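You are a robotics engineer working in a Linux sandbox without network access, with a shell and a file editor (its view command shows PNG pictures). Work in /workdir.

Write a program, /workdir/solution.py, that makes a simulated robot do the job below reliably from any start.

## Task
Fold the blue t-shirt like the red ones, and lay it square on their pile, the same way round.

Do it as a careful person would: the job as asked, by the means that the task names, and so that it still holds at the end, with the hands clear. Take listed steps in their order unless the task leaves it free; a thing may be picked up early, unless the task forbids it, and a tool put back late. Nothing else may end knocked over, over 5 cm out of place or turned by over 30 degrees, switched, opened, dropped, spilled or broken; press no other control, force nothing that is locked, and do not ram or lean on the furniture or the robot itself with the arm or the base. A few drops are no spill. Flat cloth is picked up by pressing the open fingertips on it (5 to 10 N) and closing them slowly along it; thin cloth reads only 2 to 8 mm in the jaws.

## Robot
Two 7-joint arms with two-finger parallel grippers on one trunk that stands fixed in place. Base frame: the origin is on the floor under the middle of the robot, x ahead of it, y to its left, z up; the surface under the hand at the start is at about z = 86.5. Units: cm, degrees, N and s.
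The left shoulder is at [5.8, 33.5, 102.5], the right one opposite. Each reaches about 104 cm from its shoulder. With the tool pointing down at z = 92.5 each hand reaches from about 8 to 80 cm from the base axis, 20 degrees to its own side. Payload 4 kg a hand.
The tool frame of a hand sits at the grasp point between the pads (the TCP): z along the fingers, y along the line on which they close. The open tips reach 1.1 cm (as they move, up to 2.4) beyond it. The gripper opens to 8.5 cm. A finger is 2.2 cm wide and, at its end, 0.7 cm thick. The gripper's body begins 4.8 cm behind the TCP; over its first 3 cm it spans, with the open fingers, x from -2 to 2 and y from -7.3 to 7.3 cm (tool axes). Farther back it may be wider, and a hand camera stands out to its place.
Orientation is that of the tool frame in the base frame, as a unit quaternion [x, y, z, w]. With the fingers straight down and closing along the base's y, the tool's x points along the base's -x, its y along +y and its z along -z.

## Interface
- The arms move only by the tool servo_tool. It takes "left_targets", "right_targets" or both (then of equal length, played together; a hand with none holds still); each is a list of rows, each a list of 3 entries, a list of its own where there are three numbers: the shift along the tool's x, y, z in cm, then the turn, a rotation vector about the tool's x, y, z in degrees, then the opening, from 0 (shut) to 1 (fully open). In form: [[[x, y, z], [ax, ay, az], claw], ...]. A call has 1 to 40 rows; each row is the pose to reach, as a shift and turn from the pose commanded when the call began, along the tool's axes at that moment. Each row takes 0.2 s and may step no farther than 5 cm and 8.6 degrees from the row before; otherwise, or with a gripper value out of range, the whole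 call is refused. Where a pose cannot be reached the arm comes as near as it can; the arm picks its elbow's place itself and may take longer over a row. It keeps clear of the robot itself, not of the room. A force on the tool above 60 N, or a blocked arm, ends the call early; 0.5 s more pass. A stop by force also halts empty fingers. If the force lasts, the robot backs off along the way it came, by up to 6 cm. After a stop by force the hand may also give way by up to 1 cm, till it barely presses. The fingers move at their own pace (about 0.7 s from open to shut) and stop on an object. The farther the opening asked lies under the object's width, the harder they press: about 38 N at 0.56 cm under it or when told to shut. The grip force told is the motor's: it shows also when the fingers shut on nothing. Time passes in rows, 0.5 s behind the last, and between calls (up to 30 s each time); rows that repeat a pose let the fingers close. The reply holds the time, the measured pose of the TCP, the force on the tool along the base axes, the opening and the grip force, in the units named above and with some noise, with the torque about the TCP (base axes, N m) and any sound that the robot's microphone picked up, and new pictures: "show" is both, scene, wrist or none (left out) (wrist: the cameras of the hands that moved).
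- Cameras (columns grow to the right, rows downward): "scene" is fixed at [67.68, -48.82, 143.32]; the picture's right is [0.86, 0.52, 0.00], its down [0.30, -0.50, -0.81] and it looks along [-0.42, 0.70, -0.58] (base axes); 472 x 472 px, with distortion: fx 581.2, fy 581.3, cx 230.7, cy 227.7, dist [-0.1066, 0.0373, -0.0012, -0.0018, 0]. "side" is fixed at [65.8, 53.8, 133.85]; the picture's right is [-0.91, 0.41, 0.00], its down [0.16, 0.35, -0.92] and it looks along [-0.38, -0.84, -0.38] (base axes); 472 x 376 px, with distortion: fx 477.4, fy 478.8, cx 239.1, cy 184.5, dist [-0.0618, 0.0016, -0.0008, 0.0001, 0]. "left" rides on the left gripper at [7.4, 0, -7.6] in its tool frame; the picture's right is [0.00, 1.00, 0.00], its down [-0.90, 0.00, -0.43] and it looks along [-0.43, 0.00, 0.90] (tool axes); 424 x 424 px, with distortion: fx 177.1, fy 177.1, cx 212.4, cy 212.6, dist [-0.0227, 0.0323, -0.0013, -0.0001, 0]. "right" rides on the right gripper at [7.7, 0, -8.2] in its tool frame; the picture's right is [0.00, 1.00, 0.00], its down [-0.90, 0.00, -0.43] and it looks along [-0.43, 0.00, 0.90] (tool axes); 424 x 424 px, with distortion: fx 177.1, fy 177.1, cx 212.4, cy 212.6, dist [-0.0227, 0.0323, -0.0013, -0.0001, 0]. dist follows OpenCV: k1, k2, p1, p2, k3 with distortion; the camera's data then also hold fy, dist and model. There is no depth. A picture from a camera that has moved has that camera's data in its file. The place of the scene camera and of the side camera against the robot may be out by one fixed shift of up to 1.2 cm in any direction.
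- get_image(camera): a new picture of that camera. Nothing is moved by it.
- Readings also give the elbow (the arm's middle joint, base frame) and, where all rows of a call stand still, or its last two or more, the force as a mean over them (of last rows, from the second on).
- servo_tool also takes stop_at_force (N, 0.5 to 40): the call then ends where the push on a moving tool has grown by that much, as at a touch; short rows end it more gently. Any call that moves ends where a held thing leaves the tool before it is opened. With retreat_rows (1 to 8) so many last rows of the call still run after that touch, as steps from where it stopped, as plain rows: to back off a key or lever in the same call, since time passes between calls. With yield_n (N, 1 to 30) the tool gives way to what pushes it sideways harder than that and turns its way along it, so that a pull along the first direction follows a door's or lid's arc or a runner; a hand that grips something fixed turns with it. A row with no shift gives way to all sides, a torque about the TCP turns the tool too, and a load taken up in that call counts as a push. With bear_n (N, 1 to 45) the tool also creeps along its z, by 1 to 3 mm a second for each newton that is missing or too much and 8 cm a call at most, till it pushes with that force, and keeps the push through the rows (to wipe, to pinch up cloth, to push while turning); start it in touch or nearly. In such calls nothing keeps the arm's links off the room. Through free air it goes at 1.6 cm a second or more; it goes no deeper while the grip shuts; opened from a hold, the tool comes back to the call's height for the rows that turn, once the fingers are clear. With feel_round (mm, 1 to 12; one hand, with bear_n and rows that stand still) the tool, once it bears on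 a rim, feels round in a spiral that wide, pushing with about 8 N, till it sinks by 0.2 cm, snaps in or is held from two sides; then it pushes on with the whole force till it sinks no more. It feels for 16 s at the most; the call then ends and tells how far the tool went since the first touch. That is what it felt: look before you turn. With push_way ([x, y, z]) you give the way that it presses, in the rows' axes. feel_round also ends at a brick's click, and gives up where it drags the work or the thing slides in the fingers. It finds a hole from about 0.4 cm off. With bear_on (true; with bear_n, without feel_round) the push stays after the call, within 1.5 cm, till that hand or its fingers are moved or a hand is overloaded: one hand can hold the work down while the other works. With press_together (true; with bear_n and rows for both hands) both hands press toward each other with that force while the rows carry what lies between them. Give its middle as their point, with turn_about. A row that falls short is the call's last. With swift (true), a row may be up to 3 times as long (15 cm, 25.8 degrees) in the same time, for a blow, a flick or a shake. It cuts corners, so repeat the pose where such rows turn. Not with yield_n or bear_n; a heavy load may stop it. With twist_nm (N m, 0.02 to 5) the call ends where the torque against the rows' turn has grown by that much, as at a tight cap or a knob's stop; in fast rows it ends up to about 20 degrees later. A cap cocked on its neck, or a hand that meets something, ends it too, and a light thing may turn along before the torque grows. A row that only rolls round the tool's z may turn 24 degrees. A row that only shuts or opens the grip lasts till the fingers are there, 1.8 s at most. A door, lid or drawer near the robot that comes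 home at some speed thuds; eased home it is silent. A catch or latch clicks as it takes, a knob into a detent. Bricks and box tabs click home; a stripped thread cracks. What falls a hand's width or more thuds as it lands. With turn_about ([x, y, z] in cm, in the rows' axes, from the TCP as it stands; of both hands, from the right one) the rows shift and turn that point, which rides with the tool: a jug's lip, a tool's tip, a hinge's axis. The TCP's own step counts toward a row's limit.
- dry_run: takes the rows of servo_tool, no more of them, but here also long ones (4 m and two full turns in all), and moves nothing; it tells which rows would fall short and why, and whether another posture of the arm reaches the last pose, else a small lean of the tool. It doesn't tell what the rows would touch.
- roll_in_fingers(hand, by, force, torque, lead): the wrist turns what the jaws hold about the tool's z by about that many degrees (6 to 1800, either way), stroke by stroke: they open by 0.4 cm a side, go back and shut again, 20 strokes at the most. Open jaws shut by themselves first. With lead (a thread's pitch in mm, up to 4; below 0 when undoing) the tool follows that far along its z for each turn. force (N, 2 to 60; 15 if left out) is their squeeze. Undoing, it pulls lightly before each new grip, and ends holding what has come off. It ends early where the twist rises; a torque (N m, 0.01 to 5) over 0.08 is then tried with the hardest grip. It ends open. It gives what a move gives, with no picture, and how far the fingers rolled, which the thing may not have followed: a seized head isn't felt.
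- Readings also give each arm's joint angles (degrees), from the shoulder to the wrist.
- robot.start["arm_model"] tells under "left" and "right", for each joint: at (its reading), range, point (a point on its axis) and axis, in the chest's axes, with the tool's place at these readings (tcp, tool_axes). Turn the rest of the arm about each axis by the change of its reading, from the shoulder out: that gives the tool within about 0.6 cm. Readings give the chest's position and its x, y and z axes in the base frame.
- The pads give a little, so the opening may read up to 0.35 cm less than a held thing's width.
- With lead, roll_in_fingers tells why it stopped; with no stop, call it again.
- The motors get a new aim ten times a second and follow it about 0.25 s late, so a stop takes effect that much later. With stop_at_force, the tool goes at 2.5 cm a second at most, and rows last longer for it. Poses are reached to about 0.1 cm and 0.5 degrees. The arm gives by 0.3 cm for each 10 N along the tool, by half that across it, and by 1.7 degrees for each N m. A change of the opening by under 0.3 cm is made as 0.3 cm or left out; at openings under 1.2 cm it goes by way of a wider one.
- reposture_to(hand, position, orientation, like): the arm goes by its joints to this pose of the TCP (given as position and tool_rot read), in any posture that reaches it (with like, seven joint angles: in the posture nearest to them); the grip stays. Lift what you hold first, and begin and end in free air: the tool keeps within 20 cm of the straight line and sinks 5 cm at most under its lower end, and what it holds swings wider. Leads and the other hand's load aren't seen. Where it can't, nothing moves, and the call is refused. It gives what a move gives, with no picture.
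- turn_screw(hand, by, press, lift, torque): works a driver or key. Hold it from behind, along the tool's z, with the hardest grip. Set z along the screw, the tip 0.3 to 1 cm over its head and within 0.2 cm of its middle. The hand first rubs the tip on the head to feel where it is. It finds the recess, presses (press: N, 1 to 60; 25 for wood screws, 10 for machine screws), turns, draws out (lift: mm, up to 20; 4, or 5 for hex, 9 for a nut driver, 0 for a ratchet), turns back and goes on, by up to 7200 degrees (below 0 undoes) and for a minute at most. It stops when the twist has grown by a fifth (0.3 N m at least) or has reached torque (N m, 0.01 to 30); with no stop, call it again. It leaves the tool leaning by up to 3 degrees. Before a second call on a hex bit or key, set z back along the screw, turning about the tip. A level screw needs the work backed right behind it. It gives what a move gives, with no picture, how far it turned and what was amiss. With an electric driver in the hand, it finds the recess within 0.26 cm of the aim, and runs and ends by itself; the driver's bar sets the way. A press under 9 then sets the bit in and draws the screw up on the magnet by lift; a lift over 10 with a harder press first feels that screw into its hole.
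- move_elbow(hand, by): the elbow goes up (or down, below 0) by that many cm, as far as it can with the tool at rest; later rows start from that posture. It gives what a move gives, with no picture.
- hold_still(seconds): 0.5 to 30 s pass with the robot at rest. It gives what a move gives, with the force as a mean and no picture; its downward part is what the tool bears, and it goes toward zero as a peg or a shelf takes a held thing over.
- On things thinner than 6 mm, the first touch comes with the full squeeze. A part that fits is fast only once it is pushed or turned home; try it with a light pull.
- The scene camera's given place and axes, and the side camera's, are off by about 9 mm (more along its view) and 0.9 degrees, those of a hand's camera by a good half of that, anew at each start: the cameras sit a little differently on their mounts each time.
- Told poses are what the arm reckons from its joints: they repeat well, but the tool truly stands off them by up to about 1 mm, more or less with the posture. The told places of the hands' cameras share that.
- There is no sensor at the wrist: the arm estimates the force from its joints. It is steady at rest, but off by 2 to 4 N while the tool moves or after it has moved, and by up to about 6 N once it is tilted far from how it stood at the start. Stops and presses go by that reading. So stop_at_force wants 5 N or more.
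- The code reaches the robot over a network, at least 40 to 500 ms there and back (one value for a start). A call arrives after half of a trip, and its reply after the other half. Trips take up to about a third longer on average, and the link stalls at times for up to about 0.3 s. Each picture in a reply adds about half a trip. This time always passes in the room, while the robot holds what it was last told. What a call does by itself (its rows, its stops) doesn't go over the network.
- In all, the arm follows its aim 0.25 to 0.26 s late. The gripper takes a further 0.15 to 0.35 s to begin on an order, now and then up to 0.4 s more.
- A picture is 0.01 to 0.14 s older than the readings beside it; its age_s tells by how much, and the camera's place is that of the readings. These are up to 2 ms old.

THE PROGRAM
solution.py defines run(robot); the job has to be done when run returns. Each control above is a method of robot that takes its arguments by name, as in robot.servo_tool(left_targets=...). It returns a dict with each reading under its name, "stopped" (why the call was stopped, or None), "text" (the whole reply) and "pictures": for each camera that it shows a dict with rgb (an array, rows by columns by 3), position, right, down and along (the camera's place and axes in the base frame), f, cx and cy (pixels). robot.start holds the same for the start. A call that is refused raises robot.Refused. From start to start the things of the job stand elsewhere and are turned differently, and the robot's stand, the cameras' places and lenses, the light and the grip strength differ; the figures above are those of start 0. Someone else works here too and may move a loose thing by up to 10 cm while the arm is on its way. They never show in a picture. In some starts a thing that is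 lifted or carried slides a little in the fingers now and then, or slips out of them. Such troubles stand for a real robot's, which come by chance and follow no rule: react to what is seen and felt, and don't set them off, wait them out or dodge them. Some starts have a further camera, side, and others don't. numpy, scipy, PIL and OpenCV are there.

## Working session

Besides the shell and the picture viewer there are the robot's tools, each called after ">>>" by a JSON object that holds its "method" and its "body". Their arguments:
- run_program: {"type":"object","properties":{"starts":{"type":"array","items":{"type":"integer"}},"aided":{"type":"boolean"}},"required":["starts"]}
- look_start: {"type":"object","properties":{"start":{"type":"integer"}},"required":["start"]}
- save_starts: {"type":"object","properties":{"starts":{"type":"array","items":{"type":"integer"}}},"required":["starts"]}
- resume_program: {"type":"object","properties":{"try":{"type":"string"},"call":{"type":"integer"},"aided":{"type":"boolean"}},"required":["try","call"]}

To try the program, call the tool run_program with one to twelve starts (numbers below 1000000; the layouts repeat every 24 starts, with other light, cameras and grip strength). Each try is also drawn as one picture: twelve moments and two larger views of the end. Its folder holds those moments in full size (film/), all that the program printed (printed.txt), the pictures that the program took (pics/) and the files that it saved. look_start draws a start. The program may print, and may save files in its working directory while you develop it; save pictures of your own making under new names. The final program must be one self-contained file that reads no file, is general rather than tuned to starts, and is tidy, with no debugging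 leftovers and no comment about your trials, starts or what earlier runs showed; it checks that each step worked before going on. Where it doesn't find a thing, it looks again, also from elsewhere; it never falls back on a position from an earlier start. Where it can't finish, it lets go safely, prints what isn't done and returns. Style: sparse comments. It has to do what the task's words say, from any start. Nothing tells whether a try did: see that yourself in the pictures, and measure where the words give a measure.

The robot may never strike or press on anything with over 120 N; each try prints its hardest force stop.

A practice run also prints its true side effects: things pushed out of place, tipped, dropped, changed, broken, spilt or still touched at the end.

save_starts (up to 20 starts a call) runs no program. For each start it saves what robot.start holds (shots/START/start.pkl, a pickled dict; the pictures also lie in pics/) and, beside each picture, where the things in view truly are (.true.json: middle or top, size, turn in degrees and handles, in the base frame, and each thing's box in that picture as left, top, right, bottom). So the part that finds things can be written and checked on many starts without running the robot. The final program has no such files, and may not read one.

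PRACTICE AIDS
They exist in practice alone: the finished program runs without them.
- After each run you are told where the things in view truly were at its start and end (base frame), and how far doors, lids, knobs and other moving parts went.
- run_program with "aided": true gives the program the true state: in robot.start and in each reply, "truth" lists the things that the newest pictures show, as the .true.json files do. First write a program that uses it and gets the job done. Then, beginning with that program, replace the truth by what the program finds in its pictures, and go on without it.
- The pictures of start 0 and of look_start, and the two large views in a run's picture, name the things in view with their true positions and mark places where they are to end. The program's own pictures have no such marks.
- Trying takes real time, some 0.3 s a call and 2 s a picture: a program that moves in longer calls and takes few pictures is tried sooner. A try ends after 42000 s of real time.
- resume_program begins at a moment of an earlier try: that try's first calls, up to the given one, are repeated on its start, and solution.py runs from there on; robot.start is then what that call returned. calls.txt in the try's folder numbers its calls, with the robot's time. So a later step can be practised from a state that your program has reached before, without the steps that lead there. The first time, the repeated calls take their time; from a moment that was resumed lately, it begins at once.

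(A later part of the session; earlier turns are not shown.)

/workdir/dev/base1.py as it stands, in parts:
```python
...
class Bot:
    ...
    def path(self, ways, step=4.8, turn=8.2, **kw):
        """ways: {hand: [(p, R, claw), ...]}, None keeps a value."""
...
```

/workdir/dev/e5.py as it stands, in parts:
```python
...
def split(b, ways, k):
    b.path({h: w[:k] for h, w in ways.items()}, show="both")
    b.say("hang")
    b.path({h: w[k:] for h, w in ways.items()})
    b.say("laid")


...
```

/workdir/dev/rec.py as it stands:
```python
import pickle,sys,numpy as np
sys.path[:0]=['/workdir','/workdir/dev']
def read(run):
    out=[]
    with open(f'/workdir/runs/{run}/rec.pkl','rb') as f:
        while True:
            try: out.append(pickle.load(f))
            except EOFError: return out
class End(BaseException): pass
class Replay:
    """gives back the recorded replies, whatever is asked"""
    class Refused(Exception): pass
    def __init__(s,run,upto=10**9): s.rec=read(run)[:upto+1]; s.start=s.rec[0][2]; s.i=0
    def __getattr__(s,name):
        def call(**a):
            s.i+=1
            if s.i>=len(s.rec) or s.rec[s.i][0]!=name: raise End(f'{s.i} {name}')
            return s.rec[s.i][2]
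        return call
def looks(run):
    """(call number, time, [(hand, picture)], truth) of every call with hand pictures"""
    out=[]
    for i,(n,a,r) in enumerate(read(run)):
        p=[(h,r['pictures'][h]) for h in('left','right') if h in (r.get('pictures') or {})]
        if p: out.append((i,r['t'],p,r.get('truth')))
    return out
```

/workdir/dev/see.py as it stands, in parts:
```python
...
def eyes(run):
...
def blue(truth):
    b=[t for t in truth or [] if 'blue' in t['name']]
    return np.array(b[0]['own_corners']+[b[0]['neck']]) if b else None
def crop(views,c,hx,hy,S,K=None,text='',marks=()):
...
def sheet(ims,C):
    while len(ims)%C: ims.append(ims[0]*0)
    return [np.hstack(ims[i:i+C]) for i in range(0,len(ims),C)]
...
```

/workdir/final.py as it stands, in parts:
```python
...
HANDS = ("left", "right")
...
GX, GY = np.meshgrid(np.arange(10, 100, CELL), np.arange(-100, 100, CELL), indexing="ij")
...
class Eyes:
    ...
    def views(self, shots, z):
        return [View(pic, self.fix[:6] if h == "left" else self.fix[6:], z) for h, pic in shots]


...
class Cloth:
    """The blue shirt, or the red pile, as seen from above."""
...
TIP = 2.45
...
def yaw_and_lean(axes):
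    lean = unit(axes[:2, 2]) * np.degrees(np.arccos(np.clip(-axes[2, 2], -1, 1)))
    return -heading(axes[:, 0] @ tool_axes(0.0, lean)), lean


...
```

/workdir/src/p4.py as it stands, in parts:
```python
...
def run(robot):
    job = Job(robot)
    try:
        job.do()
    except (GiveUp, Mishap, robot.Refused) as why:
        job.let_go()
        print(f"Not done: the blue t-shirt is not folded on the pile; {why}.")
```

>>> {"method": "run_program", "body": {"starts": [50,34,46,54], "aided": true}}

```text
start 50: the program ran to its end; ended at 468 s after 127 calls; force stops 0; side effects: none; picture: runs/019_start50/film.png
truly, at the start (base frame, cm): small blue t-shirt middle [59.3, 6.6, 90.0], its own corners (two of the hem, then the upper outer ends) [[63.9, 7.4, 86.8], [59.8, 7.8, 86.6], [54.4, 13.6, 86.6], [61.8, -3.6, 86.6]], the middle of its top edge [54.1, 4.9, 87.1], 21% lying open
truly, at the end (base frame, cm): small blue t-shirt middle [50.2, -8.2, 87.3], its own corners (two of the hem, then the upper outer ends) [[66.6, -4.9, 87.5], [51.2, -29.4, 86.7], [59.2, -26.0, 87.4], [43.5, 15.2, 88.3]], the middle of its top edge [42.9, -7.4, 87.6], 50% lying open
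truly, parts that move: top left linen drawer slides from 0 (shut) to 328 (open) mm: 0 at the start, 0 to 0 on the way, 0 at the end; upper left linen drawer slides from 0 (shut) to 328 (open) mm: 0 at the start, 0 to 0 on the way, 0 at the end; iron heat dial turns from 0 (shut) to 270 (open) degrees: 0 at the start, 0 to 0 on the way, 0 at the end
{'hem_tilt': 35.0, 'closing': 0, 'slack': 3.0}
  33.5 s  mat 40.0 to 85.5, left 27.6; pile [ 54.4 -53.8] size [22.6 18.3] top 90.1 at 0.9
  37.2 s  area 292, hem error 412, top error 717, face up, collar at 56 degrees
  37.2 s  hanging it from a corner
  57.9 s  area 536, hem error 282, top error 566, face down, collar at 135 degrees
  57.9 s  laying it out by its ends
  76.9 s  area 1101, hem error 34, top error 311, face down, collar at 180 degrees
  76.9 s  laying it out by its hem
 101.5 s  area 1409, hem error 35, top error 38, face down, collar at -176 degrees
 101.5 s  from [ -0.4 -22. ] to [43. 20.]
 136.2 s  from [ -1.2 -20.2] to [41.5 17.5]
 180.5 s  from [-1.2 -9.3] to [41.5  8.7]
 205.3 s  from [19.6 -9.8] to [40.8  9.4]
 205.3 s  parcel [21.4 18.2] at 1, overhang 0.4
 211.4 s  short 0.0
 268.3 s  on the pile: size [22.5 17.8] for [22.6 18.2], off by [-0.3  0.7], turned 1, overhang 0.5, fill 0.92, 3.8 thick
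 268.3 s  forced restart
 277.9 s  area 374, hem error 353, top error 697, face up, collar at 136 degrees
 277.9 s  hanging it from a corner
 304.5 s  area 478, hem error 216, top error 688, face down, collar at 135 degrees
 304.5 s  hanging it from a corner
 328.8 s  area 557, hem error 297, top error 553, face down, collar at 140 degrees
 328.8 s  laying it out by its ends
 348.1 s  area 746, hem error 179, top error 479, face down, collar at -127 degrees
 348.1 s  hanging it from a corner
 375.7 s  area 613, hem error 247, top error 549, face down, collar at 44 degrees
 375.7 s  laying it out by its ends
 397.9 s  area 856, hem error 152, top error 403, face down, collar at -123 degrees
 397.9 s  laying it out by its sleeves
 421.8 s  area 1148, hem error 27, top error 324, face up, collar at -174 degrees
 421.8 s  hanging it from a corner
 442.2 s  area 588, hem error 309, top error 480, face down, collar at 60 degrees
 442.2 s  laying it out by its ends
Not done: the blue t-shirt is not folded on the pile; the blue t-shirt would not lie open.

start 34: the program ran to its end; ended at 470 s after 117 calls; force stops 0; side effects: none; picture: runs/019_start34/film.png
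truly, at the start (base frame, cm): small blue t-shirt middle [48.6, 58.7, 90.0], its own corners (two of the hem, then the upper outer ends) [[53.2, 58.4, 86.8], [49.3, 59.8, 86.6], [45.4, 66.6, 86.6], [48.7, 48.2, 86.6]], the middle of its top edge [43.1, 58.2, 87.1], 20% lying open; folded red t-shirt middle [47.0, -4.0, 89.6], turned -89.0 degrees; folded red t-shirt middle [48.0, -3.6, 87.5], turned -92.0 degrees
truly, at the end (base frame, cm): small blue t-shirt middle [46.1, 36.8, 87.2], its own corners (two of the hem, then the upper outer ends) [[65.2, 54.0, 87.6], [66.5, 25.2, 86.7], [35.2, 12.6, 86.6], [32.3, 56.2, 87.9]], the middle of its top edge [43.2, 35.2, 86.7], 75% lying open; folded red t-shirt middle [47.0, -4.0, 89.6], turned -89.0 degrees; iron heat dial middle [57.0, -41.5, 93.4], turned to 0.0 degrees (shut 0.0, open 270.0); folded red t-shirt middle [48.0, -3.6, 87.5], turned -92.0 degrees; iron middle [57.0, -40.0, 93.1], turned -90.0 degrees
truly, parts that move: iron heat dial turns from 0 (shut) to 270 (open) degrees: 0 at the start, 0 to 0 on the way, 0 at the end; top left linen drawer slides from 0 (shut) to 328 (open) mm: 0 at the start, 0 to 0 on the way, 0 at the end; upper left linen drawer slides from 0 (shut) to 328 (open) mm: 0 at the start, 0 to 0 on the way, 0 at the end; top right linen drawer slides from 0 (shut) to 328 (open) mm: 0 at the start, 0 to 0 on the way, 0 at the end
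{'hem_tilt': 30.0, 'closing': 90, 'slack': 7.0}
  34.5 s  mat 29.9 to 76.0, left 77.8; pile [47.  -3.9] size [22.7 18.4] top 90.1 at 0.8
  42.3 s  area 304, hem error 402, top error 710, face up, collar at 44 degrees
  42.3 s  hanging it from a corner
  68.1 s  area 528, hem error 315, top error 552, face down, collar at 48 degrees
  68.1 s  laying it out by its ends
  95.2 s  area 1096, hem error 55, top error 306, face down, collar at 178 degrees
  95.2 s  laying it out by its hem
 119.8 s  area 1304, hem error 45, top error 83, face down, collar at -174 degrees
 119.8 s  laying it out by its shoulders
 147.6 s  area 1379, hem error 20, top error 42, face down, collar at -178 degrees
 147.6 s  from [ -0.1 -20.4] to [43.2 18.9]
 175.8 s  from [ -1.  -18.8] to [42.5 17. ]
 203.8 s  from [-1.  -9.1] to [42.3  9.1]
 222.8 s  from [19.3 -8.6] to [42.   9.6]
 222.8 s  parcel [22.8 17.7] at 1, overhang 0.5
 229.0 s  short 0.0
 267.3 s  on the pile: size [23.4 17.8] for [22.6 18.2], off by [0.3 1.2], turned 3, overhang 0.7, fill 0.95, 3.4 thick
 267.3 s  forced restart
 276.3 s  area 392, hem error 344, top error 692, face up, collar at 125 degrees
 276.3 s  hanging it from a corner
 304.0 s  area 403, hem error 292, top error 684, face down, collar at 148 degrees
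 304.0 s  hanging it from a corner
 327.5 s  area 556, hem error 308, top error 564, face down, collar at 135 degrees
 327.5 s  laying it out by its ends
 353.4 s  area 795, hem error 165, top error 452, face down, collar at -124 degrees
 353.4 s  laying it out by its sleeves
 366.5 s  stopped in row 13 (right hand): the held thing left the tool; the commanded pose is now the measured one
 390.9 s  area 346, hem error 347, top error 687, face down, collar at 162 degrees
 390.9 s  hanging it from a corner
 416.2 s  area 412, hem error 264, top error 684, face down, collar at 142 degrees
 416.2 s  hanging it from a corner
 437.9 s  area 645, hem error 218, top error 534, face down, collar at 141 degrees
 437.9 s  laying it out by its ends
Not done: the blue t-shirt is not folded on the pile; the blue t-shirt would not lie open.

start 46: the program ran to its end; ended at 439 s after 114 calls; force stops 0; side effects: none; picture: runs/019_start46/film.png
truly, at the start (base frame, cm): small blue t-shirt middle [60.2, 38.3, 90.0], its own corners (two of the hem, then the upper outer ends) [[64.8, 38.6, 86.8], [60.7, 39.5, 86.6], [55.9, 45.7, 86.6], [61.7, 27.9, 86.6]], the middle of its top edge [54.8, 37.0, 87.1], 21% lying open; folded red t-shirt middle [54.5, -13.9, 89.6], turned -89.0 degrees; folded red t-shirt middle [55.5, -13.5, 87.5], turned -91.0 degrees
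truly, at the end (base frame, cm): small blue t-shirt middle [62.1, 22.3, 86.9], its own corners (two of the hem, then the upper outer ends) [[84.6, 38.0, 86.8], [84.1, 7.1, 86.8], [55.5, 5.4, 86.6], [53.4, 41.6, 86.6]], the middle of its top edge [42.3, 21.4, 86.9], 93% lying open; folded red t-shirt middle [54.5, -14.0, 89.6], turned -89.0 degrees; folded red t-shirt middle [55.5, -13.5, 87.5], turned -91.0 degrees
truly, parts that move: iron heat dial turns from 0 (shut) to 270 (open) degrees: 0 at the start, 0 to 0 on the way, 0 at the end
{'hem_tilt': 30.0, 'closing': 90, 'slack': 7.0}
  30.0 s  mat 39.9 to 85.4, left 67.0; pile [ 54.6 -13.8] size [22.4 18.5] top 90.1 at 1.5
  33.4 s  area 302, hem error 400, top error 713, face up, collar at 51 degrees
  33.4 s  hanging it from a corner
  53.1 s  area 552, hem error 268, top error 591, face down, collar at 37 degrees
  53.1 s  laying it out by its ends
  71.3 s  area 1110, hem error 49, top error 302, face down, collar at 176 degrees
  71.3 s  laying it out by its hem
  94.3 s  area 1327, hem error 37, top error 94, face down, collar at -174 degrees
  94.3 s  laying it out by its shoulders
 117.4 s  area 1415, hem error 24, top error 32, face down, collar at -177 degrees
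 117.4 s  from [ -0.2 -22.9] to [43.2 21.1]
 143.2 s  from [ -1.3 -20.2] to [42.5 19.3]
 169.4 s  from [-1.3 -9.9] to [42.4  9.5]
 188.8 s  from [20.  -9.7] to [42.2  9.6]
 188.8 s  parcel [22.2 18.6] at 3, overhang 0.5
 192.7 s  short 0.0
 230.1 s  on the pile: size [23.5 19. ] for [22.8 18.5], off by [0.9 0.1], turned -1, overhang 0.5, fill 0.95, 3.0 thick
 230.1 s  forced restart
 238.6 s  area 419, hem error 323, top error 678, face up, collar at 134 degrees
 238.6 s  hanging it from a corner
 262.3 s  area 511, hem error 193, top error 684, face down, collar at 143 degrees
 262.3 s  hanging it from a corner
 286.2 s  area 446, hem error 269, top error 679, face down, collar at -14 degrees
 286.2 s  hanging it from a corner
 307.5 s  area 590, hem error 303, top error 567, face up, collar at -143 degrees
 307.5 s  laying it out by its ends
 327.2 s  area 768, hem error 196, top error 479, face up, collar at 130 degrees
 327.2 s  laying it out by its sleeves
 349.2 s  area 1238, hem error 159, top error 85, face down, collar at 61 degrees
 349.2 s  hanging it from a corner
 371.2 s  area 713, hem error 175, top error 488, face down, collar at 112 degrees
 371.2 s  laying it out by its ends
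 393.9 s  area 1055, hem error 153, top error 296, face down, collar at -107 degrees
 393.9 s  laying it out by its sleeves
 416.8 s  area 1096, hem error 27, top error 324, face down, collar at -174 degrees
 416.8 s  laying it out by its hem
 438.6 s  area 1416, hem error 18, top error 42, face down, collar at -180 degrees
 438.6 s  open again

start 54: the program ran to its end; ended at 451 s after 137 calls; force stops 0; side effects: none; picture: runs/019_start54/film.png
truly, at the start (base frame, cm): small blue t-shirt middle [42.4, -5.9, 90.0], its own corners (two of the hem, then the upper outer ends) [[46.8, -7.2, 86.8], [43.3, -5.0, 86.6], [41.0, 2.5, 86.6], [40.2, -16.1, 86.6]], the middle of its top edge [36.9, -5.1, 87.1], 21% lying open
truly, at the end (base frame, cm): small blue t-shirt middle [50.4, -7.6, 87.0], its own corners (two of the hem, then the upper outer ends) [[66.6, 7.6, 86.7], [68.9, -22.9, 86.6], [40.7, -27.3, 86.6], [39.8, 10.2, 86.9]], the middle of its top edge [31.0, -8.4, 86.7], 85% lying open
truly, parts that move: iron heat dial turns from 0 (shut) to 270 (open) degrees: 0 at the start, 0 to 0 on the way, 0 at the end
{'hem_tilt': 30.0, 'closing': 90, 'slack': 7.0}
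  34.5 s  mat 25.1 to 70.9, left 23.0; pile [ 40.4 -58.1] size [22.7 18.5] top 89.9 at 1.3
  39.1 s  area 272, hem error 434, top error 721, face up, collar at -0 degrees
  39.1 s  hanging it from a corner
  63.2 s  area 493, hem error 291, top error 623, face down, collar at 34 degrees
  63.2 s  laying it out by its ends
  89.5 s  area 1155, hem error 44, top error 248, face down, collar at 178 degrees
  89.5 s  laying it out by its hem
 115.4 s  area 1316, hem error 42, top error 68, face down, collar at -171 degrees
 115.4 s  laying it out by its shoulders
 143.2 s  area 1349, hem error 29, top error 64, face down, collar at -176 degrees
 143.2 s  from [ -0.5 -21. ] to [42.4 19.6]
 184.7 s  from [ -1.4 -19.7] to [41.8 18.3]
 231.1 s  from [-1.4 -9.3] to [41.6  9.2]
 259.2 s  from [18.6 -9.3] to [41.3  9.1]
 259.2 s  parcel [22.5 18. ] at 6, overhang 0.4
 264.3 s  short 0.0
 298.6 s  an arm fell short of where it was sent
 320.3 s  the folded shirt did not get to the pile
 331.5 s  forced restart
 338.9 s  area 397, hem error 336, top error 688, face up, collar at 135 degrees
 338.9 s  hanging it from a corner
 368.6 s  area 495, hem error 223, top error 668, face down, collar at 117 degrees
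 368.6 s  hanging it from a corner
 396.3 s  area 474, hem error 337, top error 638, face up, collar at 150 degrees
 396.3 s  laying it out by its ends
 417.9 s  area 1051, hem error 30, top error 320, face down, collar at -178 degrees
 417.9 s  laying it out by its hem
Not done: the blue t-shirt is not folded on the pile; the blue t-shirt would not lie open.
```

```bash
cd /workdir; for r in 50 34 46 54; do grep -E " (268.3|267.3|230.1|298.6|320.3|331.5) s" runs/019_start$r/calls.txt; done; sed -n 75,105p runs/019_start54/log.txt | cut -c1-330
```

```text
74 268.3 s servo_tool
67 267.3 s servo_tool
63 230.1 s servo_tool
93 298.6 s servo_tool
99 320.3 s servo_tool
103 331.5 s reposture_to
74 reposture_to t 240.3 real 3306  | l [31.56, 3.94, 125.84] F[-2.5, -2.1, 1.1] o8.48 q[93, 7, 43, 63, 7, 102, -49] | r [31.51, -23.98, 125.74] F[-3.3, 1.2, 3.5] o8.51 q[15, -13, -8, 80, 4, 99, -22] 
75 servo_tool t 243.7 real 3323  | l [60.35, 0.42, 105.33] F[-1.4, -0.1, 1.0] o3.83 q[52, 41, 42, 53, -22, 81, -20] | r [61.05, -16.82, 105.1] F[-1.2, 0.5, 1.9] o3.8 q[14, 26, -6, 73, 7, 66, -16] 
76 servo_tool t 246.0 real 3336  | l [67.87, -0.2, 91.82] F[-0.9, 0.1, 2.7] o3.83 q[43, 58, 39, 44, -29, 77, -19] | r [68.55, -14.86, 91.83] F[-0.3, 1.1, 3.8] o3.8 q[15, 42, -5, 70, 8, 53, -16] 
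77 servo_tool t 249.1 real 3550  | l [67.9, -0.43, 89.49] F[-3.3, -2.6, 4.5] o0.36 q[43, 59, 38, 46, -29, 74, -18] | r [68.76, -14.96, 89.41] F[-2.6, 2.3, 4.6] o0.2 q[14, 44, -5, 72, 8, 50, -15] 
78 servo_tool t 254.3 real 3832  | l [38.04, -2.77, 91.22] F[-1.8, -3.0, 4.0] o0.36 q[106, 35, 51, 114, 17, 28, -79] | r [40.09, -17.33, 91.97] F[-0.8, 2.9, 2.6] o0.2 q[26, 10, 0, 125, 5, 30, -24] 
79 servo_tool t 257.0 real 3903  | l [36.4, -2.78, 102.78] F[-3.2, 0.4, 1.1] o2.95 q[107, 20, 51, 103, 18, 51, -72] | r [39.23, -17.58, 103.89] F[-2.9, 1.4, 1.3] o3.01 q[26, -2, -1, 112, 3, 54, -22] 
80 servo_tool t 259.2 real 3910  | l [31.27, 3.86, 125.9] F[-1.4, -0.5, 0.5] o8.51 q[102, 7, 53, 64, 6, 102, -48] | r [31.4, -24.06, 125.87] F[-1.2, 2.2, 2.9] o8.51 q[27, -13, 0, 80, 6, 99, -25] 
81 servo_tool t 262.5 real 3922  | l [39.04, 19.98, 118.97] F[-0.9, -1.1, 0.8] o8.51 q[74, 9, 65, 75, -8, 101, -11] | r [30.18, -58.11, 113.03] F[-1.8, 0.2, 2.6] o8.51 q[17, 2, 70, 90, -6, 86, 53] 
82 servo_tool t 264.3 real 3931  | l [39.02, 19.98, 118.97] F[-0.7, -2.5, 0.3] o8.51 q[74, 8, 65, 75, -8, 101, -11] | r [40.69, -58.21, 112.94] F[-1.5, 0.9, 1.3] o8.51 q[3, 26, 64, 70, -19, 100, 56] 
83 reposture_to t 268.8 real 3945  | l [39.07, 19.96, 118.99] F[-0.1, -0.5, 0.1] o8.51 q[36, 6, 16, 74, -1, 100, -20] | r [40.66, -58.06, 112.93] F[-0.8, 0.8, 1.3] o8.51 q[4, 26, 64, 70, -19, 100, 56] 
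84 reposture_to t 273.4 real 3966  | l [39.08, 19.96, 118.98] F[-0.6, -1.1, 0.3] o8.51 q[36, 6, 16, 74, -1, 100, -20] | r [40.72, -58.04, 112.94] F[-0.4, 0.1, 1.6] o8.51 q[-46, 20, -19, 68, 9, 97, 29] 
85 servo_tool t 275.9 real 3974  | l [43.83, 8.85, 108.62] F[-1.7, -1.2, 0.1] o4.72 q[33, 7, 11, 95, -16, 64, 28] | r [45.77, -35.06, 106.03] F[-2.5, 1.0, 1.6] o4.72 q[14, 14, 23, 88, -6, 81, -36] 
86 servo_tool t 278.0 real 3987  | l [48.48, -0.59, 92.13] F[-0.7, -2.4, 2.3] o4.72 q[7, 32, -21, 103, -36, 35, 90] | r [49.96, -15.79, 91.9] F[-1.3, 1.8, 2.8] o4.72 q[42, 31, 33, 93, -19, 61, -87] 
87 servo_tool t 281.2 real 4088  | l [48.47, -0.68, 89.74] F[-1.1, -2.0, 4.3] o0.85 q[6, 34, -22, 104, -37, 31, 92] | r [49.97, -15.95, 89.69] F[-2.0, -0.4, 7.7] o0.85 q[42, 33, 32, 95, -20, 58, -87] 
88 servo_tool t 284.3 real 4168  | l [38.32, -4.44, 114.74] F[-0.5, -2.0, 1.1] o0.85 q[13, 8, -23, 90, -26, 61, 62] | r [39.88, -19.82, 115.0] F[-2.2, 1.6, -0.1] o0.79 q[52, 7, 36, 81, -4, 93, -103] 
89 servo_tool t 287.6 real 4257  | l [46.61, -29.1, 114.87] F[-1.4, -3.8, 0.8] o0.85 q[40, 39, -18, 47, -10, 61, 40] | r [47.65, -44.81, 115.43] F[-2.6, 1.0, 2.1] o0.79 q[16, 20, 50, 68, -15, 98, -57] 
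90 servo_tool t 291.1 real 4361  | l [52.6, -48.75, 113.75] F[-1.3, -5.4, 1.6] o0.79 q[51, 58, -18, 30, -8, 30, 42] | r [53.48, -64.73, 115.29] F[-2.1, 1.5, 1.9] o0.79 q[-23, 41, 44, 31, -32, 112, -42] 
91 servo_tool t 295.0 real 4507  | l [30.9, -50.0, 94.07] F[1.2, -2.9, 4.5] o0.85 q[82, 60, 11, 42, 9, 39, 4] | r [31.17, -65.33, 94.2] F[-0.5, 2.1, 1.9] o0.79 q[-32, 18, 45, 116, -44, 53, 16] 
92 servo_tool t 297.7 real 4600  | l [29.27, -50.07, 93.98] F[-0.5, -1.9, 1.5] o3.83 q[81, 60, 8, 42, 7, 41, 6] | r [29.31, -65.43, 94.74] F[-1.5, 1.1, 1.8] o3.8 q[-30, 17, 47, 114, -37, 55, 10] SHORT bout the tool's z of: [190.0, -10.0] right joints allow a turn about the tool's z of: [0.0, -180.0] chest position: [0.01, -0.0, 
93 servo_tool t 298.6 real 4628  | l [29.28, -50.06, 94.36] F[-1.1, -1.4, 1.1] o3.83 q[81, 59, 8, 41, 7, 42, 6] | r [29.4, -65.35, 98.31] F[-1.7, 1.7, 1.4] o3.8 q[-27, 14, 48, 110, -32, 60, 3] SHORT ut the tool's z of: [190.0, -200.0] right joints allow a turn about the tool's z of: [20.0, -180.0] chest position: [0.01, -0.0, 10
94 servo_tool t 305.9 real 4769  | l [39.78, 22.18, 120.18] F[-0.6, -1.2, 1.8] o8.51 q[-2, 8, -24, 70, 3, 102, -2] | r [29.4, -65.37, 98.26] F[-1.6, 1.8, 2.4] o3.8 q[-27, 14, 48, 110, -32, 60, 3] 
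95 servo_tool t 310.3 real 4788  | l [39.78, 22.14, 120.17] F[-1.3, 0.1, -0.6] o8.51 q[-2, 8, -24, 70, 3, 102, -2] | r [40.22, -21.9, 120.3] F[-1.1, 2.0, 2.3] o8.51 q[19, 7, 2, 70, 0, 103, 1] 
96 reposture_to t 312.4 real 4796  | l [39.98, 21.98, 120.55] F[0.6, -0.4, -0.7] o8.51 q[16, 7, -3, 69, 0, 104, 0] | r [40.2, -21.96, 120.28] F[-1.0, 1.9, 2.0] o8.51 q[19, 7, 2, 70, 0, 103, 1] 
97 reposture_to t 313.7 real 4802  | l [40.0, 21.98, 120.51] F[0.7, -0.4, -0.8] o8.51 q[16, 7, -3, 69, 0, 104, 0] | r [39.98, -22.0, 120.43] F[-0.8, 0.9, 1.5] o8.51 q[19, 7, 2, 70, 0, 103, 1] 
98 servo_tool t 315.7 real 4811  | l [31.25, 3.97, 125.8] F[-1.4, 0.7, 1.5] o8.51 q[53, 6, -8, 63, 15, 103, -56] | r [31.34, -24.05, 125.9] F[-1.1, 0.3, 0.8] o8.51 q[21, -13, -4, 80, 5, 99, -23] 
99 servo_tool t 320.3 real 4831  | l [31.39, -7.82, 125.86] F[-1.4, 0.2, 0.6] o8.51 q[61, 22, -10, 42, 17, 108, -64] | r [31.42, -73.48, 126.08] F[-0.5, 0.5, 1.0] o8.51 q[-37, 25, 64, 45, -42, 115, 77] 
100 servo_tool t 323.2 real 4843  | l [40.07, 22.03, 120.45] F[-1.3, -1.4, 1.8] o8.51 q[19, 7, 2, 70, 0, 103, 1] | r [31.5, -73.42, 126.05] F[-1.6, -0.2, 1.8] o8.51 q[-37, 25, 64, 45, -42, 115, 77] 
101 servo_tool t 327.4 real 4856  | l [40.06, 21.94, 120.48] F[-0.9, -0.6, -0.7] o8.51 q[20, 7, 2, 70, 0, 103, 1] | r [40.11, -22.27, 120.5] F[-1.6, 0.7, 2.0] o8.51 q[40, 7, 28, 70, -4, 103, 5] 
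102 reposture_to t 328.5 real 4861  | l [40.0, 21.98, 120.47] F[-0.5, -0.7, -0.5] o8.51 q[20, 7, 2, 70, 0, 103, 1] | r [40.12, -22.26, 120.49] F[-1.5, 0.8, 2.0] o8.51 q[40, 7, 28, 70, -4, 103, 5] 
103 reposture_to t 331.5 real 4872  | l [40.01, 21.99, 120.47] F[-0.3, -0.8, -0.6] o8.51 q[20, 7, 2, 70, 0, 103, 1] | r [40.0, -22.0, 120.5] F[0.3, 1.3, 2.9] o8.51 q[21, 7, 4, 70, -1, 103, 1] 
104 servo_tool t 334.3 real 4884  | l [31.43, 4.1, 125.9] F[-0.5, -1.5, 0.4] o8.51 q[52, 6, -8, 62, 14, 103, -56] | r [31.35, -23.99, 125.81] F[-1.4, 0.3, 1.1] o8.51 q[19, -13, -5, 80, 5, 99, -22] 
```

```bash
cd /workdir; python3 - <<'E'
import sys;sys.path[:0]=['/workdir/dev']
import rec
R=rec.read('019_start54')
for i in (92,93): print(i,R[i][2]['text'][:900],'\n')
E
cat > dev/fin.py <<'E'
"""python3 dev/fin.py out.png run[:call] ...: the last looks at the pile, from above, and raw"""
import sys;sys.path[:0]=['/workdir/dev']
from see import *
ims=[]
for arg in sys.argv[2:]:
    run,*r=arg.split(':');E=eyes(run);L=[l for l in rec.looks(run) if not r or l[0]<=int(r[0])]
    last=L[-1];red=[t for l in L for t in l[3] or [] if 'red t' in t['name'] and t['centre'][2]>89]
    n=4 if all(len(l[2])==1 for l in L[-4:]) else 1
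    sh=[l[2][-1] for l in L[-n:]];K=blue(last[3])
    c=np.array(red[-1]['centre'][:2]) if red else np.mean([s[1]['position'][:2] for s in sh],0)-[2.4,0]
    im=crop(E.views(sh,92.0),c,17,15,3,K,arg[4:]);n,m=im.shape[:2]
    cv2.rectangle(im,(int(m/2-9.45*12),int(n/2-11.45*12)),(int(m/2+9.45*12),int(n/2+11.45*12)),(0,0,255),1)
    b=[t for t in last[3] or [] if 'blue' in t['name']]
    if b: print(arg,'K',(K-np.r_[c,90.7]).round(1).tolist(),'corners',(np.array(b[0]['corners'])[:,:2]-c).round(1).tolist(),'top',round(b[0]['top_z']-90.7,1),'mean',round(b[0]['centre'][2]-90.7,1),b[0]['lies_open'])
    raw=[cv2.resize(s[1]['rgb'][20:260,x:x+240,::-1],(m,m),interpolation=cv2.INTER_CUBIC) for s,x in ((sh[0],140),(sh[-1],44))]
    ims.append(np.vstack([im]+raw))
cv2.imwrite(sys.argv[1],np.vstack(sheet(ims,min(5,len(ims)))))
E
python3 dev/fin.py tmp/f19.png 019_start50:74 019_start34:67 019_start46:63 019_start54:99
```

```text
92 t: 297.7
left_position: [29.27, -50.07, 93.98]
left_tool_rot: [0.673, -0.657, 0.327, 0.098]
left_wrist_force: [-0.5, -1.9, 1.5]
left_torque: [0.14, -0.21, 0.06]
left_opening: 3.83
left_grip_force: 0.1
left_joint angles: [80.7, 59.5, 8.1, 41.7, 6.9, 41.0, 6.0]
left_elbow: [12.39, -2.69, 123.82]
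left hand out of reach, approached as far as the arm can: row 6 (row 6: the arm would meet the other arm; short by 0.5 cm and 0.0 degrees)
right_position: [29.31, -65.43, 94.74]
right_tool_rot: [0.716, -0.681, 0.11, -0.107]
right_wrist_force: [-1.5, 1.1, 1.8]
right_torque: [-0.16, -0.08, -0.16]
right_opening: 3.8
right_grip_force: 0.1
right_joint angles: [-29.9, 17.3, 46.9, 114.3, -37.0, 55.1, 10.0]
right_elbow: [16.92, -40.11, 142.5]
left joints allow a turn about the tool's z of: [190.0, -10.0]
right joints allow a turn about the tool's z of: [0.0, -180.0]
chest position: [0.01, -0.0, 102.47]
che 

93 t: 298.6
left_position: [29.28, -50.06, 94.36]
left_tool_rot: [0.673, -0.656, 0.327, 0.097]
left_wrist_force: [-1.1, -1.4, 1.1]
left_torque: [-0.01, -0.38, -0.06]
left_opening: 3.83
left_grip_force: 0.1
left_joint angles: [80.6, 59.3, 8.0, 41.4, 6.9, 41.5, 6.1]
left_elbow: [12.42, -2.7, 123.89]
left hand out of reach, approached as far as the arm can: row 1 (row 1: the arm would meet the other arm; short by 3.9 cm and 1.0 degrees)
right_position: [29.4, -65.35, 98.31]
right_tool_rot: [0.713, -0.684, 0.111, -0.106]
right_wrist_force: [-1.7, 1.7, 1.4]
right_torque: [-0.04, -0.07, -0.12]
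right_opening: 3.8
right_grip_force: 0.1
right_joint angles: [-27.2, 13.7, 48.5, 110.5, -32.0, 59.5, 3.2]
right_elbow: [14.9, -38.4, 143.2]
left joints allow a turn about the tool's z of: [190.0, -200.0]
right joints allow a turn about the tool's z of: [20.0, -180.0]
chest position: [0.01, -0.0, 102.47]
che 

019_start50:74 K [[5.3, -0.7, 1.1], [5.5, -2.0, 1.7], [-3.5, -4.4, 1.0], [-0.4, -0.3, 3.1], [10.2, -0.8, 0.2]] corners [[-10.2, 8.3], [-10.4, -8.6], [11.1, -6.3], [8.9, 9.1]] top 4.6 mean 1.6 0.26
019_start34:67 K [[3.3, 2.1, 0.6], [2.9, -4.2, 0.2], [3.2, -5.6, 0.1], [2.3, 1.8, 1.8], [12.1, 1.0, -0.3]] corners [[-11.2, 9.0], [-10.8, -7.6], [12.1, -5.9], [9.8, 10.6]] top 4.0 mean 1.5 0.29
019_start46:63 K [[6.8, 3.1, 0.3], [4.8, -6.1, 1.1], [2.1, -2.7, 0.6], [5.1, -2.9, 1.6], [12.4, -0.7, -1.3]] corners [[-9.9, 8.3], [-9.6, -9.8], [10.8, -9.4], [11.7, 8.1]] top 4.1 mean 1.4 0.29
019_start54:99 K [[2.6, -0.5, 0.9], [2.6, -3.7, 0.6], [3.0, -3.9, 0.4], [1.7, 2.2, 1.6], [12.6, 3.3, -1.1]] corners [[-11.0, 9.1], [-10.4, -8.5], [14.2, -1.9], [10.8, 10.8]] top 4.2 mean 1.5 0.3
```

View /workdir/tmp/f19.png

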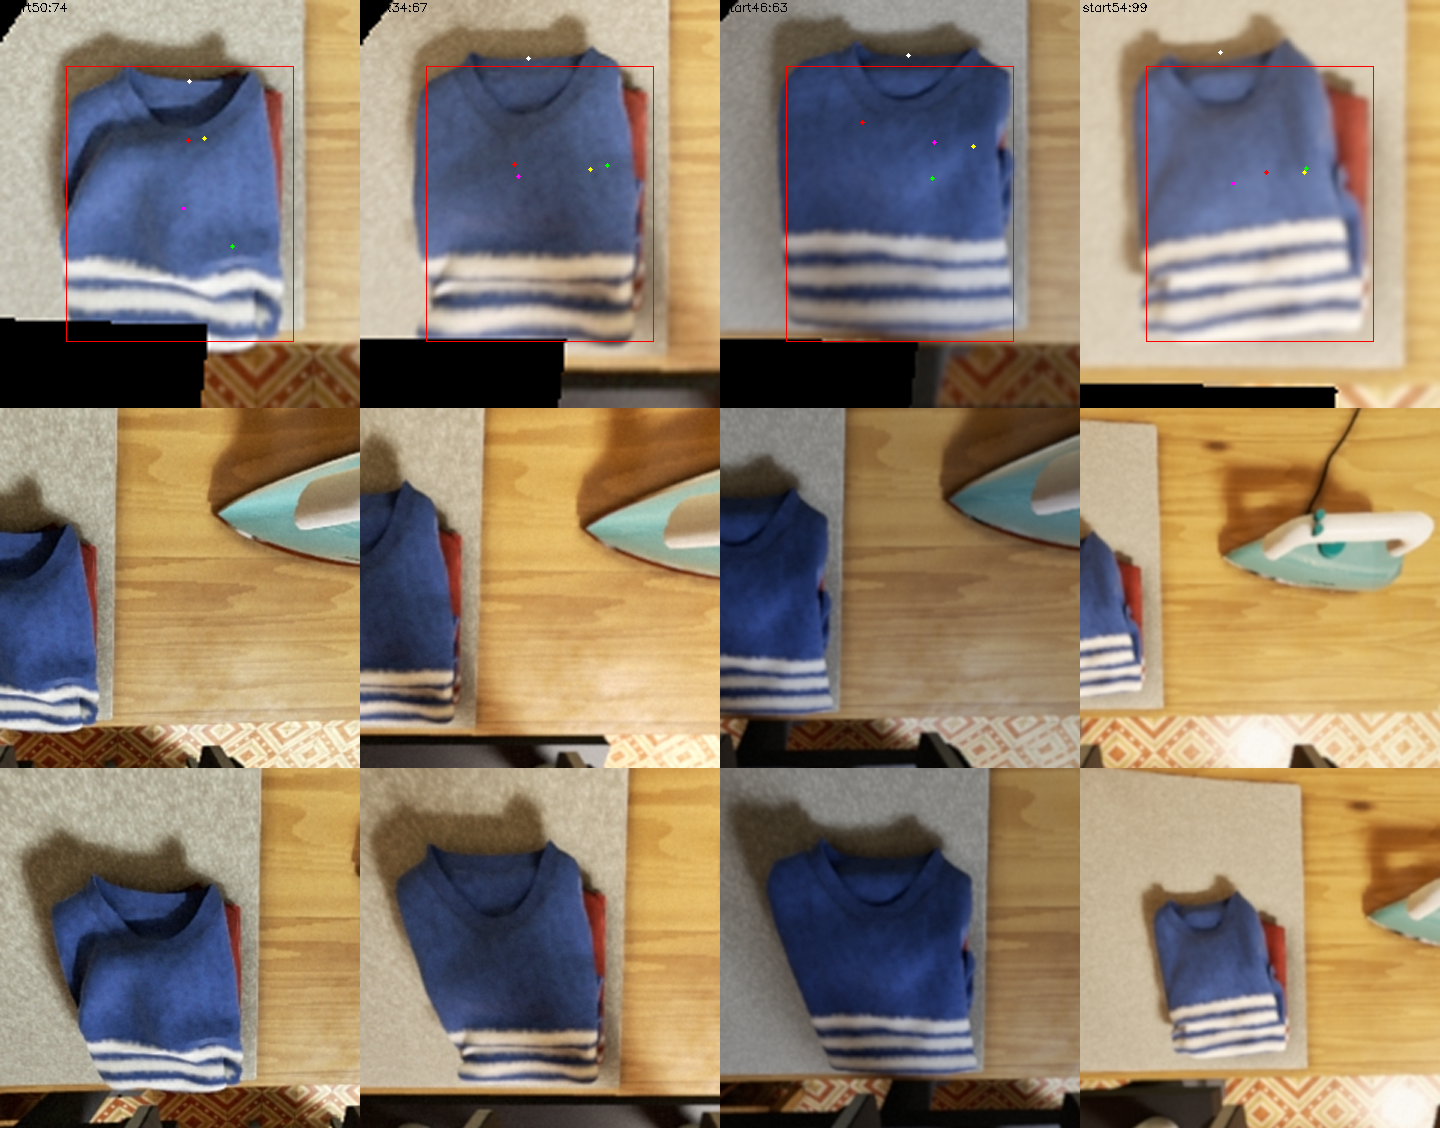

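```bash
cd /workdir; sed -i 's/n=4 if all(len(l\[2\])==1 for l in L\[-4:\]) else 1/n=int(os.environ.get("N",4))/; s/((sh\[0\],140),(sh\[-1\],44))/((sh[0],140),)/' dev/fin.py; sed -i 's/((sh\[0\],140),)/((sh[0],150),)/' dev/fin.py; C=9 S=0.85 FLOW=1 python3 dev/see.py tmp/s19.png 019_start50:275 019_start34:274 019_start46:236 019_start54:336; sed -n '/^9[0-9] /p;/^8[6-9] /p' runs/019_start34/log.txt | cut -c1-300
```

```text
86 servo_tool t 353.4 real 6034  | l [36.51, 48.91, 125.88] F[-1.8, -0.2, -0.2] o8.47 q[-14, -3, 19, 72, -7, 98, 32] | r [36.25, 8.01, 125.73] F[-0.4, 0.5, -0.9] o8.53 q[58, 26, -7, 36, 16, 109, -57] 
87 servo_tool t 358.6 real 6058  | l [55.58, 42.29, 91.37] F[-1.9, -1.9, 0.8] o3.89 q[-7, 33, 6, 86, -4, 61, 89] | r [45.73, 13.56, 91.59] F[-0.7, 2.0, -0.7] o3.83 q[42, 49, -17, 58, 13, 75, -7] 
88 servo_tool t 362.4 real 6169  | l [55.65, 42.36, 89.1] F[-3.3, -0.3, 4.2] o0.35 q[-7, 35, 6, 88, -4, 58, 89] | r [45.58, 13.83, 89.14] F[-1.7, -0.7, 3.8] o0.35 q[42, 50, -17, 60, 13, 71, -7] 
89 servo_tool t 366.5 real 6271 stopped in row 13 (right hand): the held thing left the tool; the commanded pose is now the measured one | l [68.64, 55.12, 124.51] F[-3.1, -1.6, 0.4] o0.32 q[-15, 34, 12, 29, -6, 88, 77] | r [68.57, 13.05, 123.91] F[-0.6, 2.6, 0.4] o0.0 q[29, 41, -22, 30, 15, 67, 29]
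90 servo_tool t 370.6 real 6345  | l [68.64, 55.12, 124.5] F[-2.7, -2.0, 1.0] o0.32 q[-15, 34, 12, 29, -6, 89, 77] | r [39.02, -19.98, 118.94] F[0.2, -0.1, -0.1] o0.0 q[16, 6, -6, 73, 1, 100, -22] 
91 servo_tool t 374.2 real 6419  | l [59.05, 34.82, 94.91] F[-1.9, -1.6, 0.6] o0.32 q[2, 34, 8, 77, -5, 69, 61] | r [38.98, -20.0, 119.05] F[0.5, 2.4, -0.4] o0.0 q[16, 6, -6, 73, 1, 100, -22] 
92 servo_tool t 376.3 real 6458  | l [59.04, 34.82, 94.89] F[-1.9, -1.5, 0.3] o3.83 q[2, 34, 8, 77, -5, 69, 61] | r [39.0, -19.99, 119.04] F[0.6, 1.8, -0.8] o0.0 q[16, 6, -6, 73, 1, 100, -22] 
93 servo_tool t 378.6 real 6489  | l [59.04, 34.82, 94.89] F[-1.9, -1.5, 0.4] o3.83 q[2, 34, 8, 77, -5, 69, 61] | r [39.01, -19.99, 119.04] F[0.6, 1.7, -0.8] o3.8 q[16, 6, -6, 73, 1, 100, -22] 
94 servo_tool t 381.7 real 6539  | l [39.83, 22.09, 120.52] F[-2.0, -1.0, 1.0] o8.47 q[23, 6, 6, 70, -1, 103, 2] | r [39.0, -19.99, 119.03] F[0.6, -0.3, -1.2] o3.8 q[16, 6, -6, 73, 1, 100, -22] 
95 servo_tool t 383.9 real 6547  | l [39.92, 22.16, 120.47] F[-2.6, -1.3, 1.2] o8.47 q[23, 7, 6, 70, -1, 103, 2] | r [40.01, -22.03, 120.46] F[-0.3, -0.3, -2.0] o8.53 q[12, 7, -6, 70, 1, 103, 0] 
96 reposture_to t 386.2 real 6553  | l [40.0, 22.01, 120.46] F[-2.2, -1.2, 0.8] o8.47 q[18, 7, 1, 70, 0, 103, 1] | r [40.0, -22.03, 120.46] F[-0.4, -0.2, -2.0] o8.53 q[12, 7, -6, 70, 1, 103, 0] 
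97 reposture_to t 387.6 real 6557  | l [40.01, 22.01, 120.46] F[-2.2, -1.2, 0.8] o8.47 q[18, 7, 1, 70, 0, 103, 1] | r [40.01, -22.03, 120.46] F[-0.8, -0.2, -1.9] o8.53 q[17, 7, 0, 70, 0, 103, 1] 
98 servo_tool t 390.9 real 6569  | l [36.39, 48.7, 125.91] F[-1.8, -0.6, 1.4] o8.47 q[-5, -4, 26, 72, -6, 98, 31] | r [36.36, 7.86, 125.89] F[0.0, -1.8, -1.6] o8.53 q[56, 26, -10, 36, 18, 110, -57] 
99 reposture_to t 393.5 real 6577  | l [36.4, 48.69, 125.9] F[-2.2, -1.0, 1.4] o8.47 q[-5, -4, 26, 72, -6, 98, 31] | r [36.36, 7.86, 125.88] F[0.0, -1.7, -1.5] o8.53 q[56, 26, -10, 36, 18, 110, -57] 
```

View /workdir/tmp/s19.png

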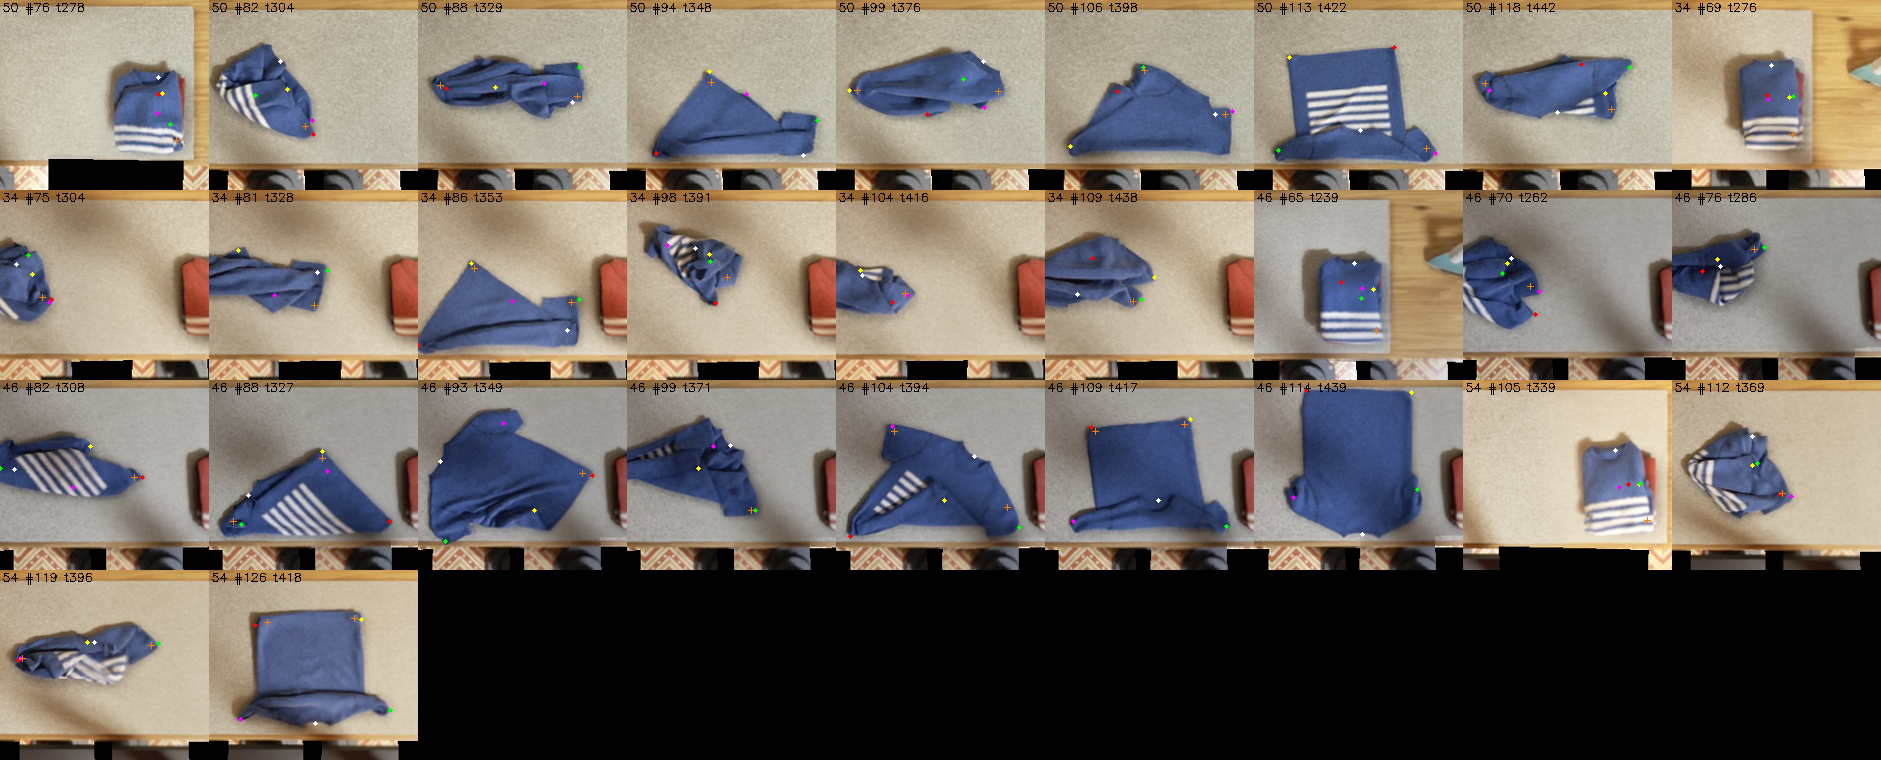

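```bash
cd /workdir; cat > tmp/e14.py <<'E'
import sys;sys.path[:0]=['/workdir/dev']
from see import *
ims=[]
tip=lambda r,h:np.array(r[h+'_position'])+TIP*Rotation.from_quat(r[h+'_tool_rot']).as_matrix()[:,2]
for run in sys.argv[1:]:
    t0=[float(l.split()[0]) for l in open(f'runs/{run}/printed.txt') if ' s  parcel' in l][0]
    E=eyes(run);R=rec.read(run);L=rec.looks(run);k=min(range(len(L)),key=lambda k:abs(L[k][1]-t0))
    for kk,z in ((k-1,87.5),(k,88.5)):
        i,t,p,truth=L[kk];V=E.views(p,z);c=Cloth(V,within=(GX>15)&(GX<92));marks=[]
        for j in range(i+1,len(R)):
            a,r=R[j][1:];tg=a.get('left_targets')
            if tg and len(tg)==12 and tg[0][2]>0 and tg[-1][2]==0:
                marks=[tip(r,h) for h in HANDS];print(run,j,[(r[h+'_opening'],yaw_and_lean(Rotation.from_quat(r[h+'_tool_rot']).as_matrix())[1].round().tolist()) for h in HANDS]);break
        if kk==k:
            for jj in range(j+1,j+6): 
                r=R[jj][2];print('   ',jj,[(tip(r,h).round(1).tolist(),round(yaw_and_lean(Rotation.from_quat(r[h+'_tool_rot']).as_matrix())[0]),yaw_and_lean(Rotation.from_quat(r[h+'_tool_rot']).as_matrix())[1].round().tolist()) for h in HANDS])
        ims.append(crop(V,c.centre,24,13,2.2,blue(truth),run[9:],marks))
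cv2.imwrite('tmp/a.png',np.vstack(sheet(ims,8)))
E
python3 tmp/e14.py 019_start50 019_start34 019_start46 019_start54
```

```text
019_start50 56 [(0.36, [17.0, -36.0]), (0.43, [15.0, 34.0])]
019_start50 66 [(0.79, [3.0, -35.0]), (0.88, [0.0, 0.0])]
    67 [([61.7, -29.9, 111.8], -86, [14.0, -45.0]), ([62.1, -44.0, 111.6], -88, [4.0, 0.0])]
    68 [([66.9, -46.5, 112.2], -86, [36.0, -65.0]), ([67.0, -60.6, 112.1], -88, [17.0, -0.0])]
    69 [([46.5, -46.8, 92.4], -86, [27.0, -34.0]), ([46.7, -60.9, 92.2], -88, [25.0, 1.0])]
    70 [([44.4, -46.8, 104.2], -86, [27.0, -35.0]), ([44.7, -61.0, 104.1], -88, [25.0, 1.0])]
    71 [([39.0, 20.0, 116.4], 0, [0.0, -0.0]), ([44.2, -44.8, 110.6], 0, [5.0, 0.0])]
019_start34 53 [(0.29, [5.0, 0.0]), (0.2, [41.0, 13.0])]
019_start34 60 [(0.84, [-0.0, -20.0]), (0.64, [1.0, 20.0])]
    61 [([59.7, 3.1, 113.4], -90, [-0.0, -20.0]), ([60.2, -10.8, 113.6], 87, [1.0, 20.0])]
    62 [([38.2, 3.1, 92.3], -90, [18.0, -20.0]), ([38.5, -11.0, 92.2], 87, [10.0, 20.0])]
    63 [([36.3, 2.9, 104.2], -91, [17.0, -20.0]), ([36.5, -11.2, 104.1], 88, [10.0, 20.0])]
    64 [([38.9, 41.1, 116.2], 0, [0.0, -0.0]), ([36.9, 5.0, 110.5], 0, [5.0, 0.0])]
    65 [([39.0, 41.0, 116.6], 0, [0.0, 0.0]), ([46.8, 5.0, 110.5], 0, [-3.0, -0.0])]
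019_start46 48 [(0.31, [13.0, 1.0]), (0.36, [40.0, 14.0])]
019_start46 56 [(0.73, [1.0, -17.0]), (0.75, [-0.0, 17.0])]
    57 [([67.3, -6.2, 112.6], -88, [12.0, -27.0]), ([67.8, -20.8, 112.6], 91, [7.0, 20.0])]
    58 [([46.2, -6.8, 92.0], -88, [25.0, -20.0]), ([46.5, -21.4, 92.1], 91, [20.0, 20.0])]
    59 [([44.2, -6.7, 104.0], -88, [25.0, -20.0]), ([44.4, -21.3, 104.1], 91, [20.0, 20.0])]
    60 [([39.2, 31.1, 116.4], 0, [-0.0, 0.0]), ([44.4, -4.9, 110.5], 0, [5.0, -0.0])]
    61 [([39.0, 31.2, 116.6], 0, [0.0, 0.0]), ([54.3, -4.8, 110.5], 0, [-3.0, 3.0])]
019_start54 77 [(0.36, [10.0, 0.0]), (0.2, [15.0, 2.0])]
019_start54 87 [(0.85, [3.0, -35.0]), (0.85, [0.0, -0.0])]
    88 [([38.5, -5.8, 112.7], -89, [4.0, -35.0]), ([39.9, -19.8, 112.6], -87, [0.0, 0.0])]
    89 [([46.8, -30.7, 113.0], -89, [4.0, -40.0]), ([47.6, -44.8, 113.0], -87, [-0.0, -0.0])]
    90 [([53.3, -50.9, 112.7], -89, [20.0, -62.0]), ([53.6, -64.7, 112.8], -87, [3.0, 0.0])]
    91 [([31.8, -51.4, 92.2], -88, [23.0, -35.0]), ([32.1, -65.3, 91.9], -87, [23.0, -0.0])]
    92 [([30.0, -51.4, 92.1], -89, [19.0, -35.0]), ([30.1, -65.4, 92.4], -87, [18.0, 0.0])]
```

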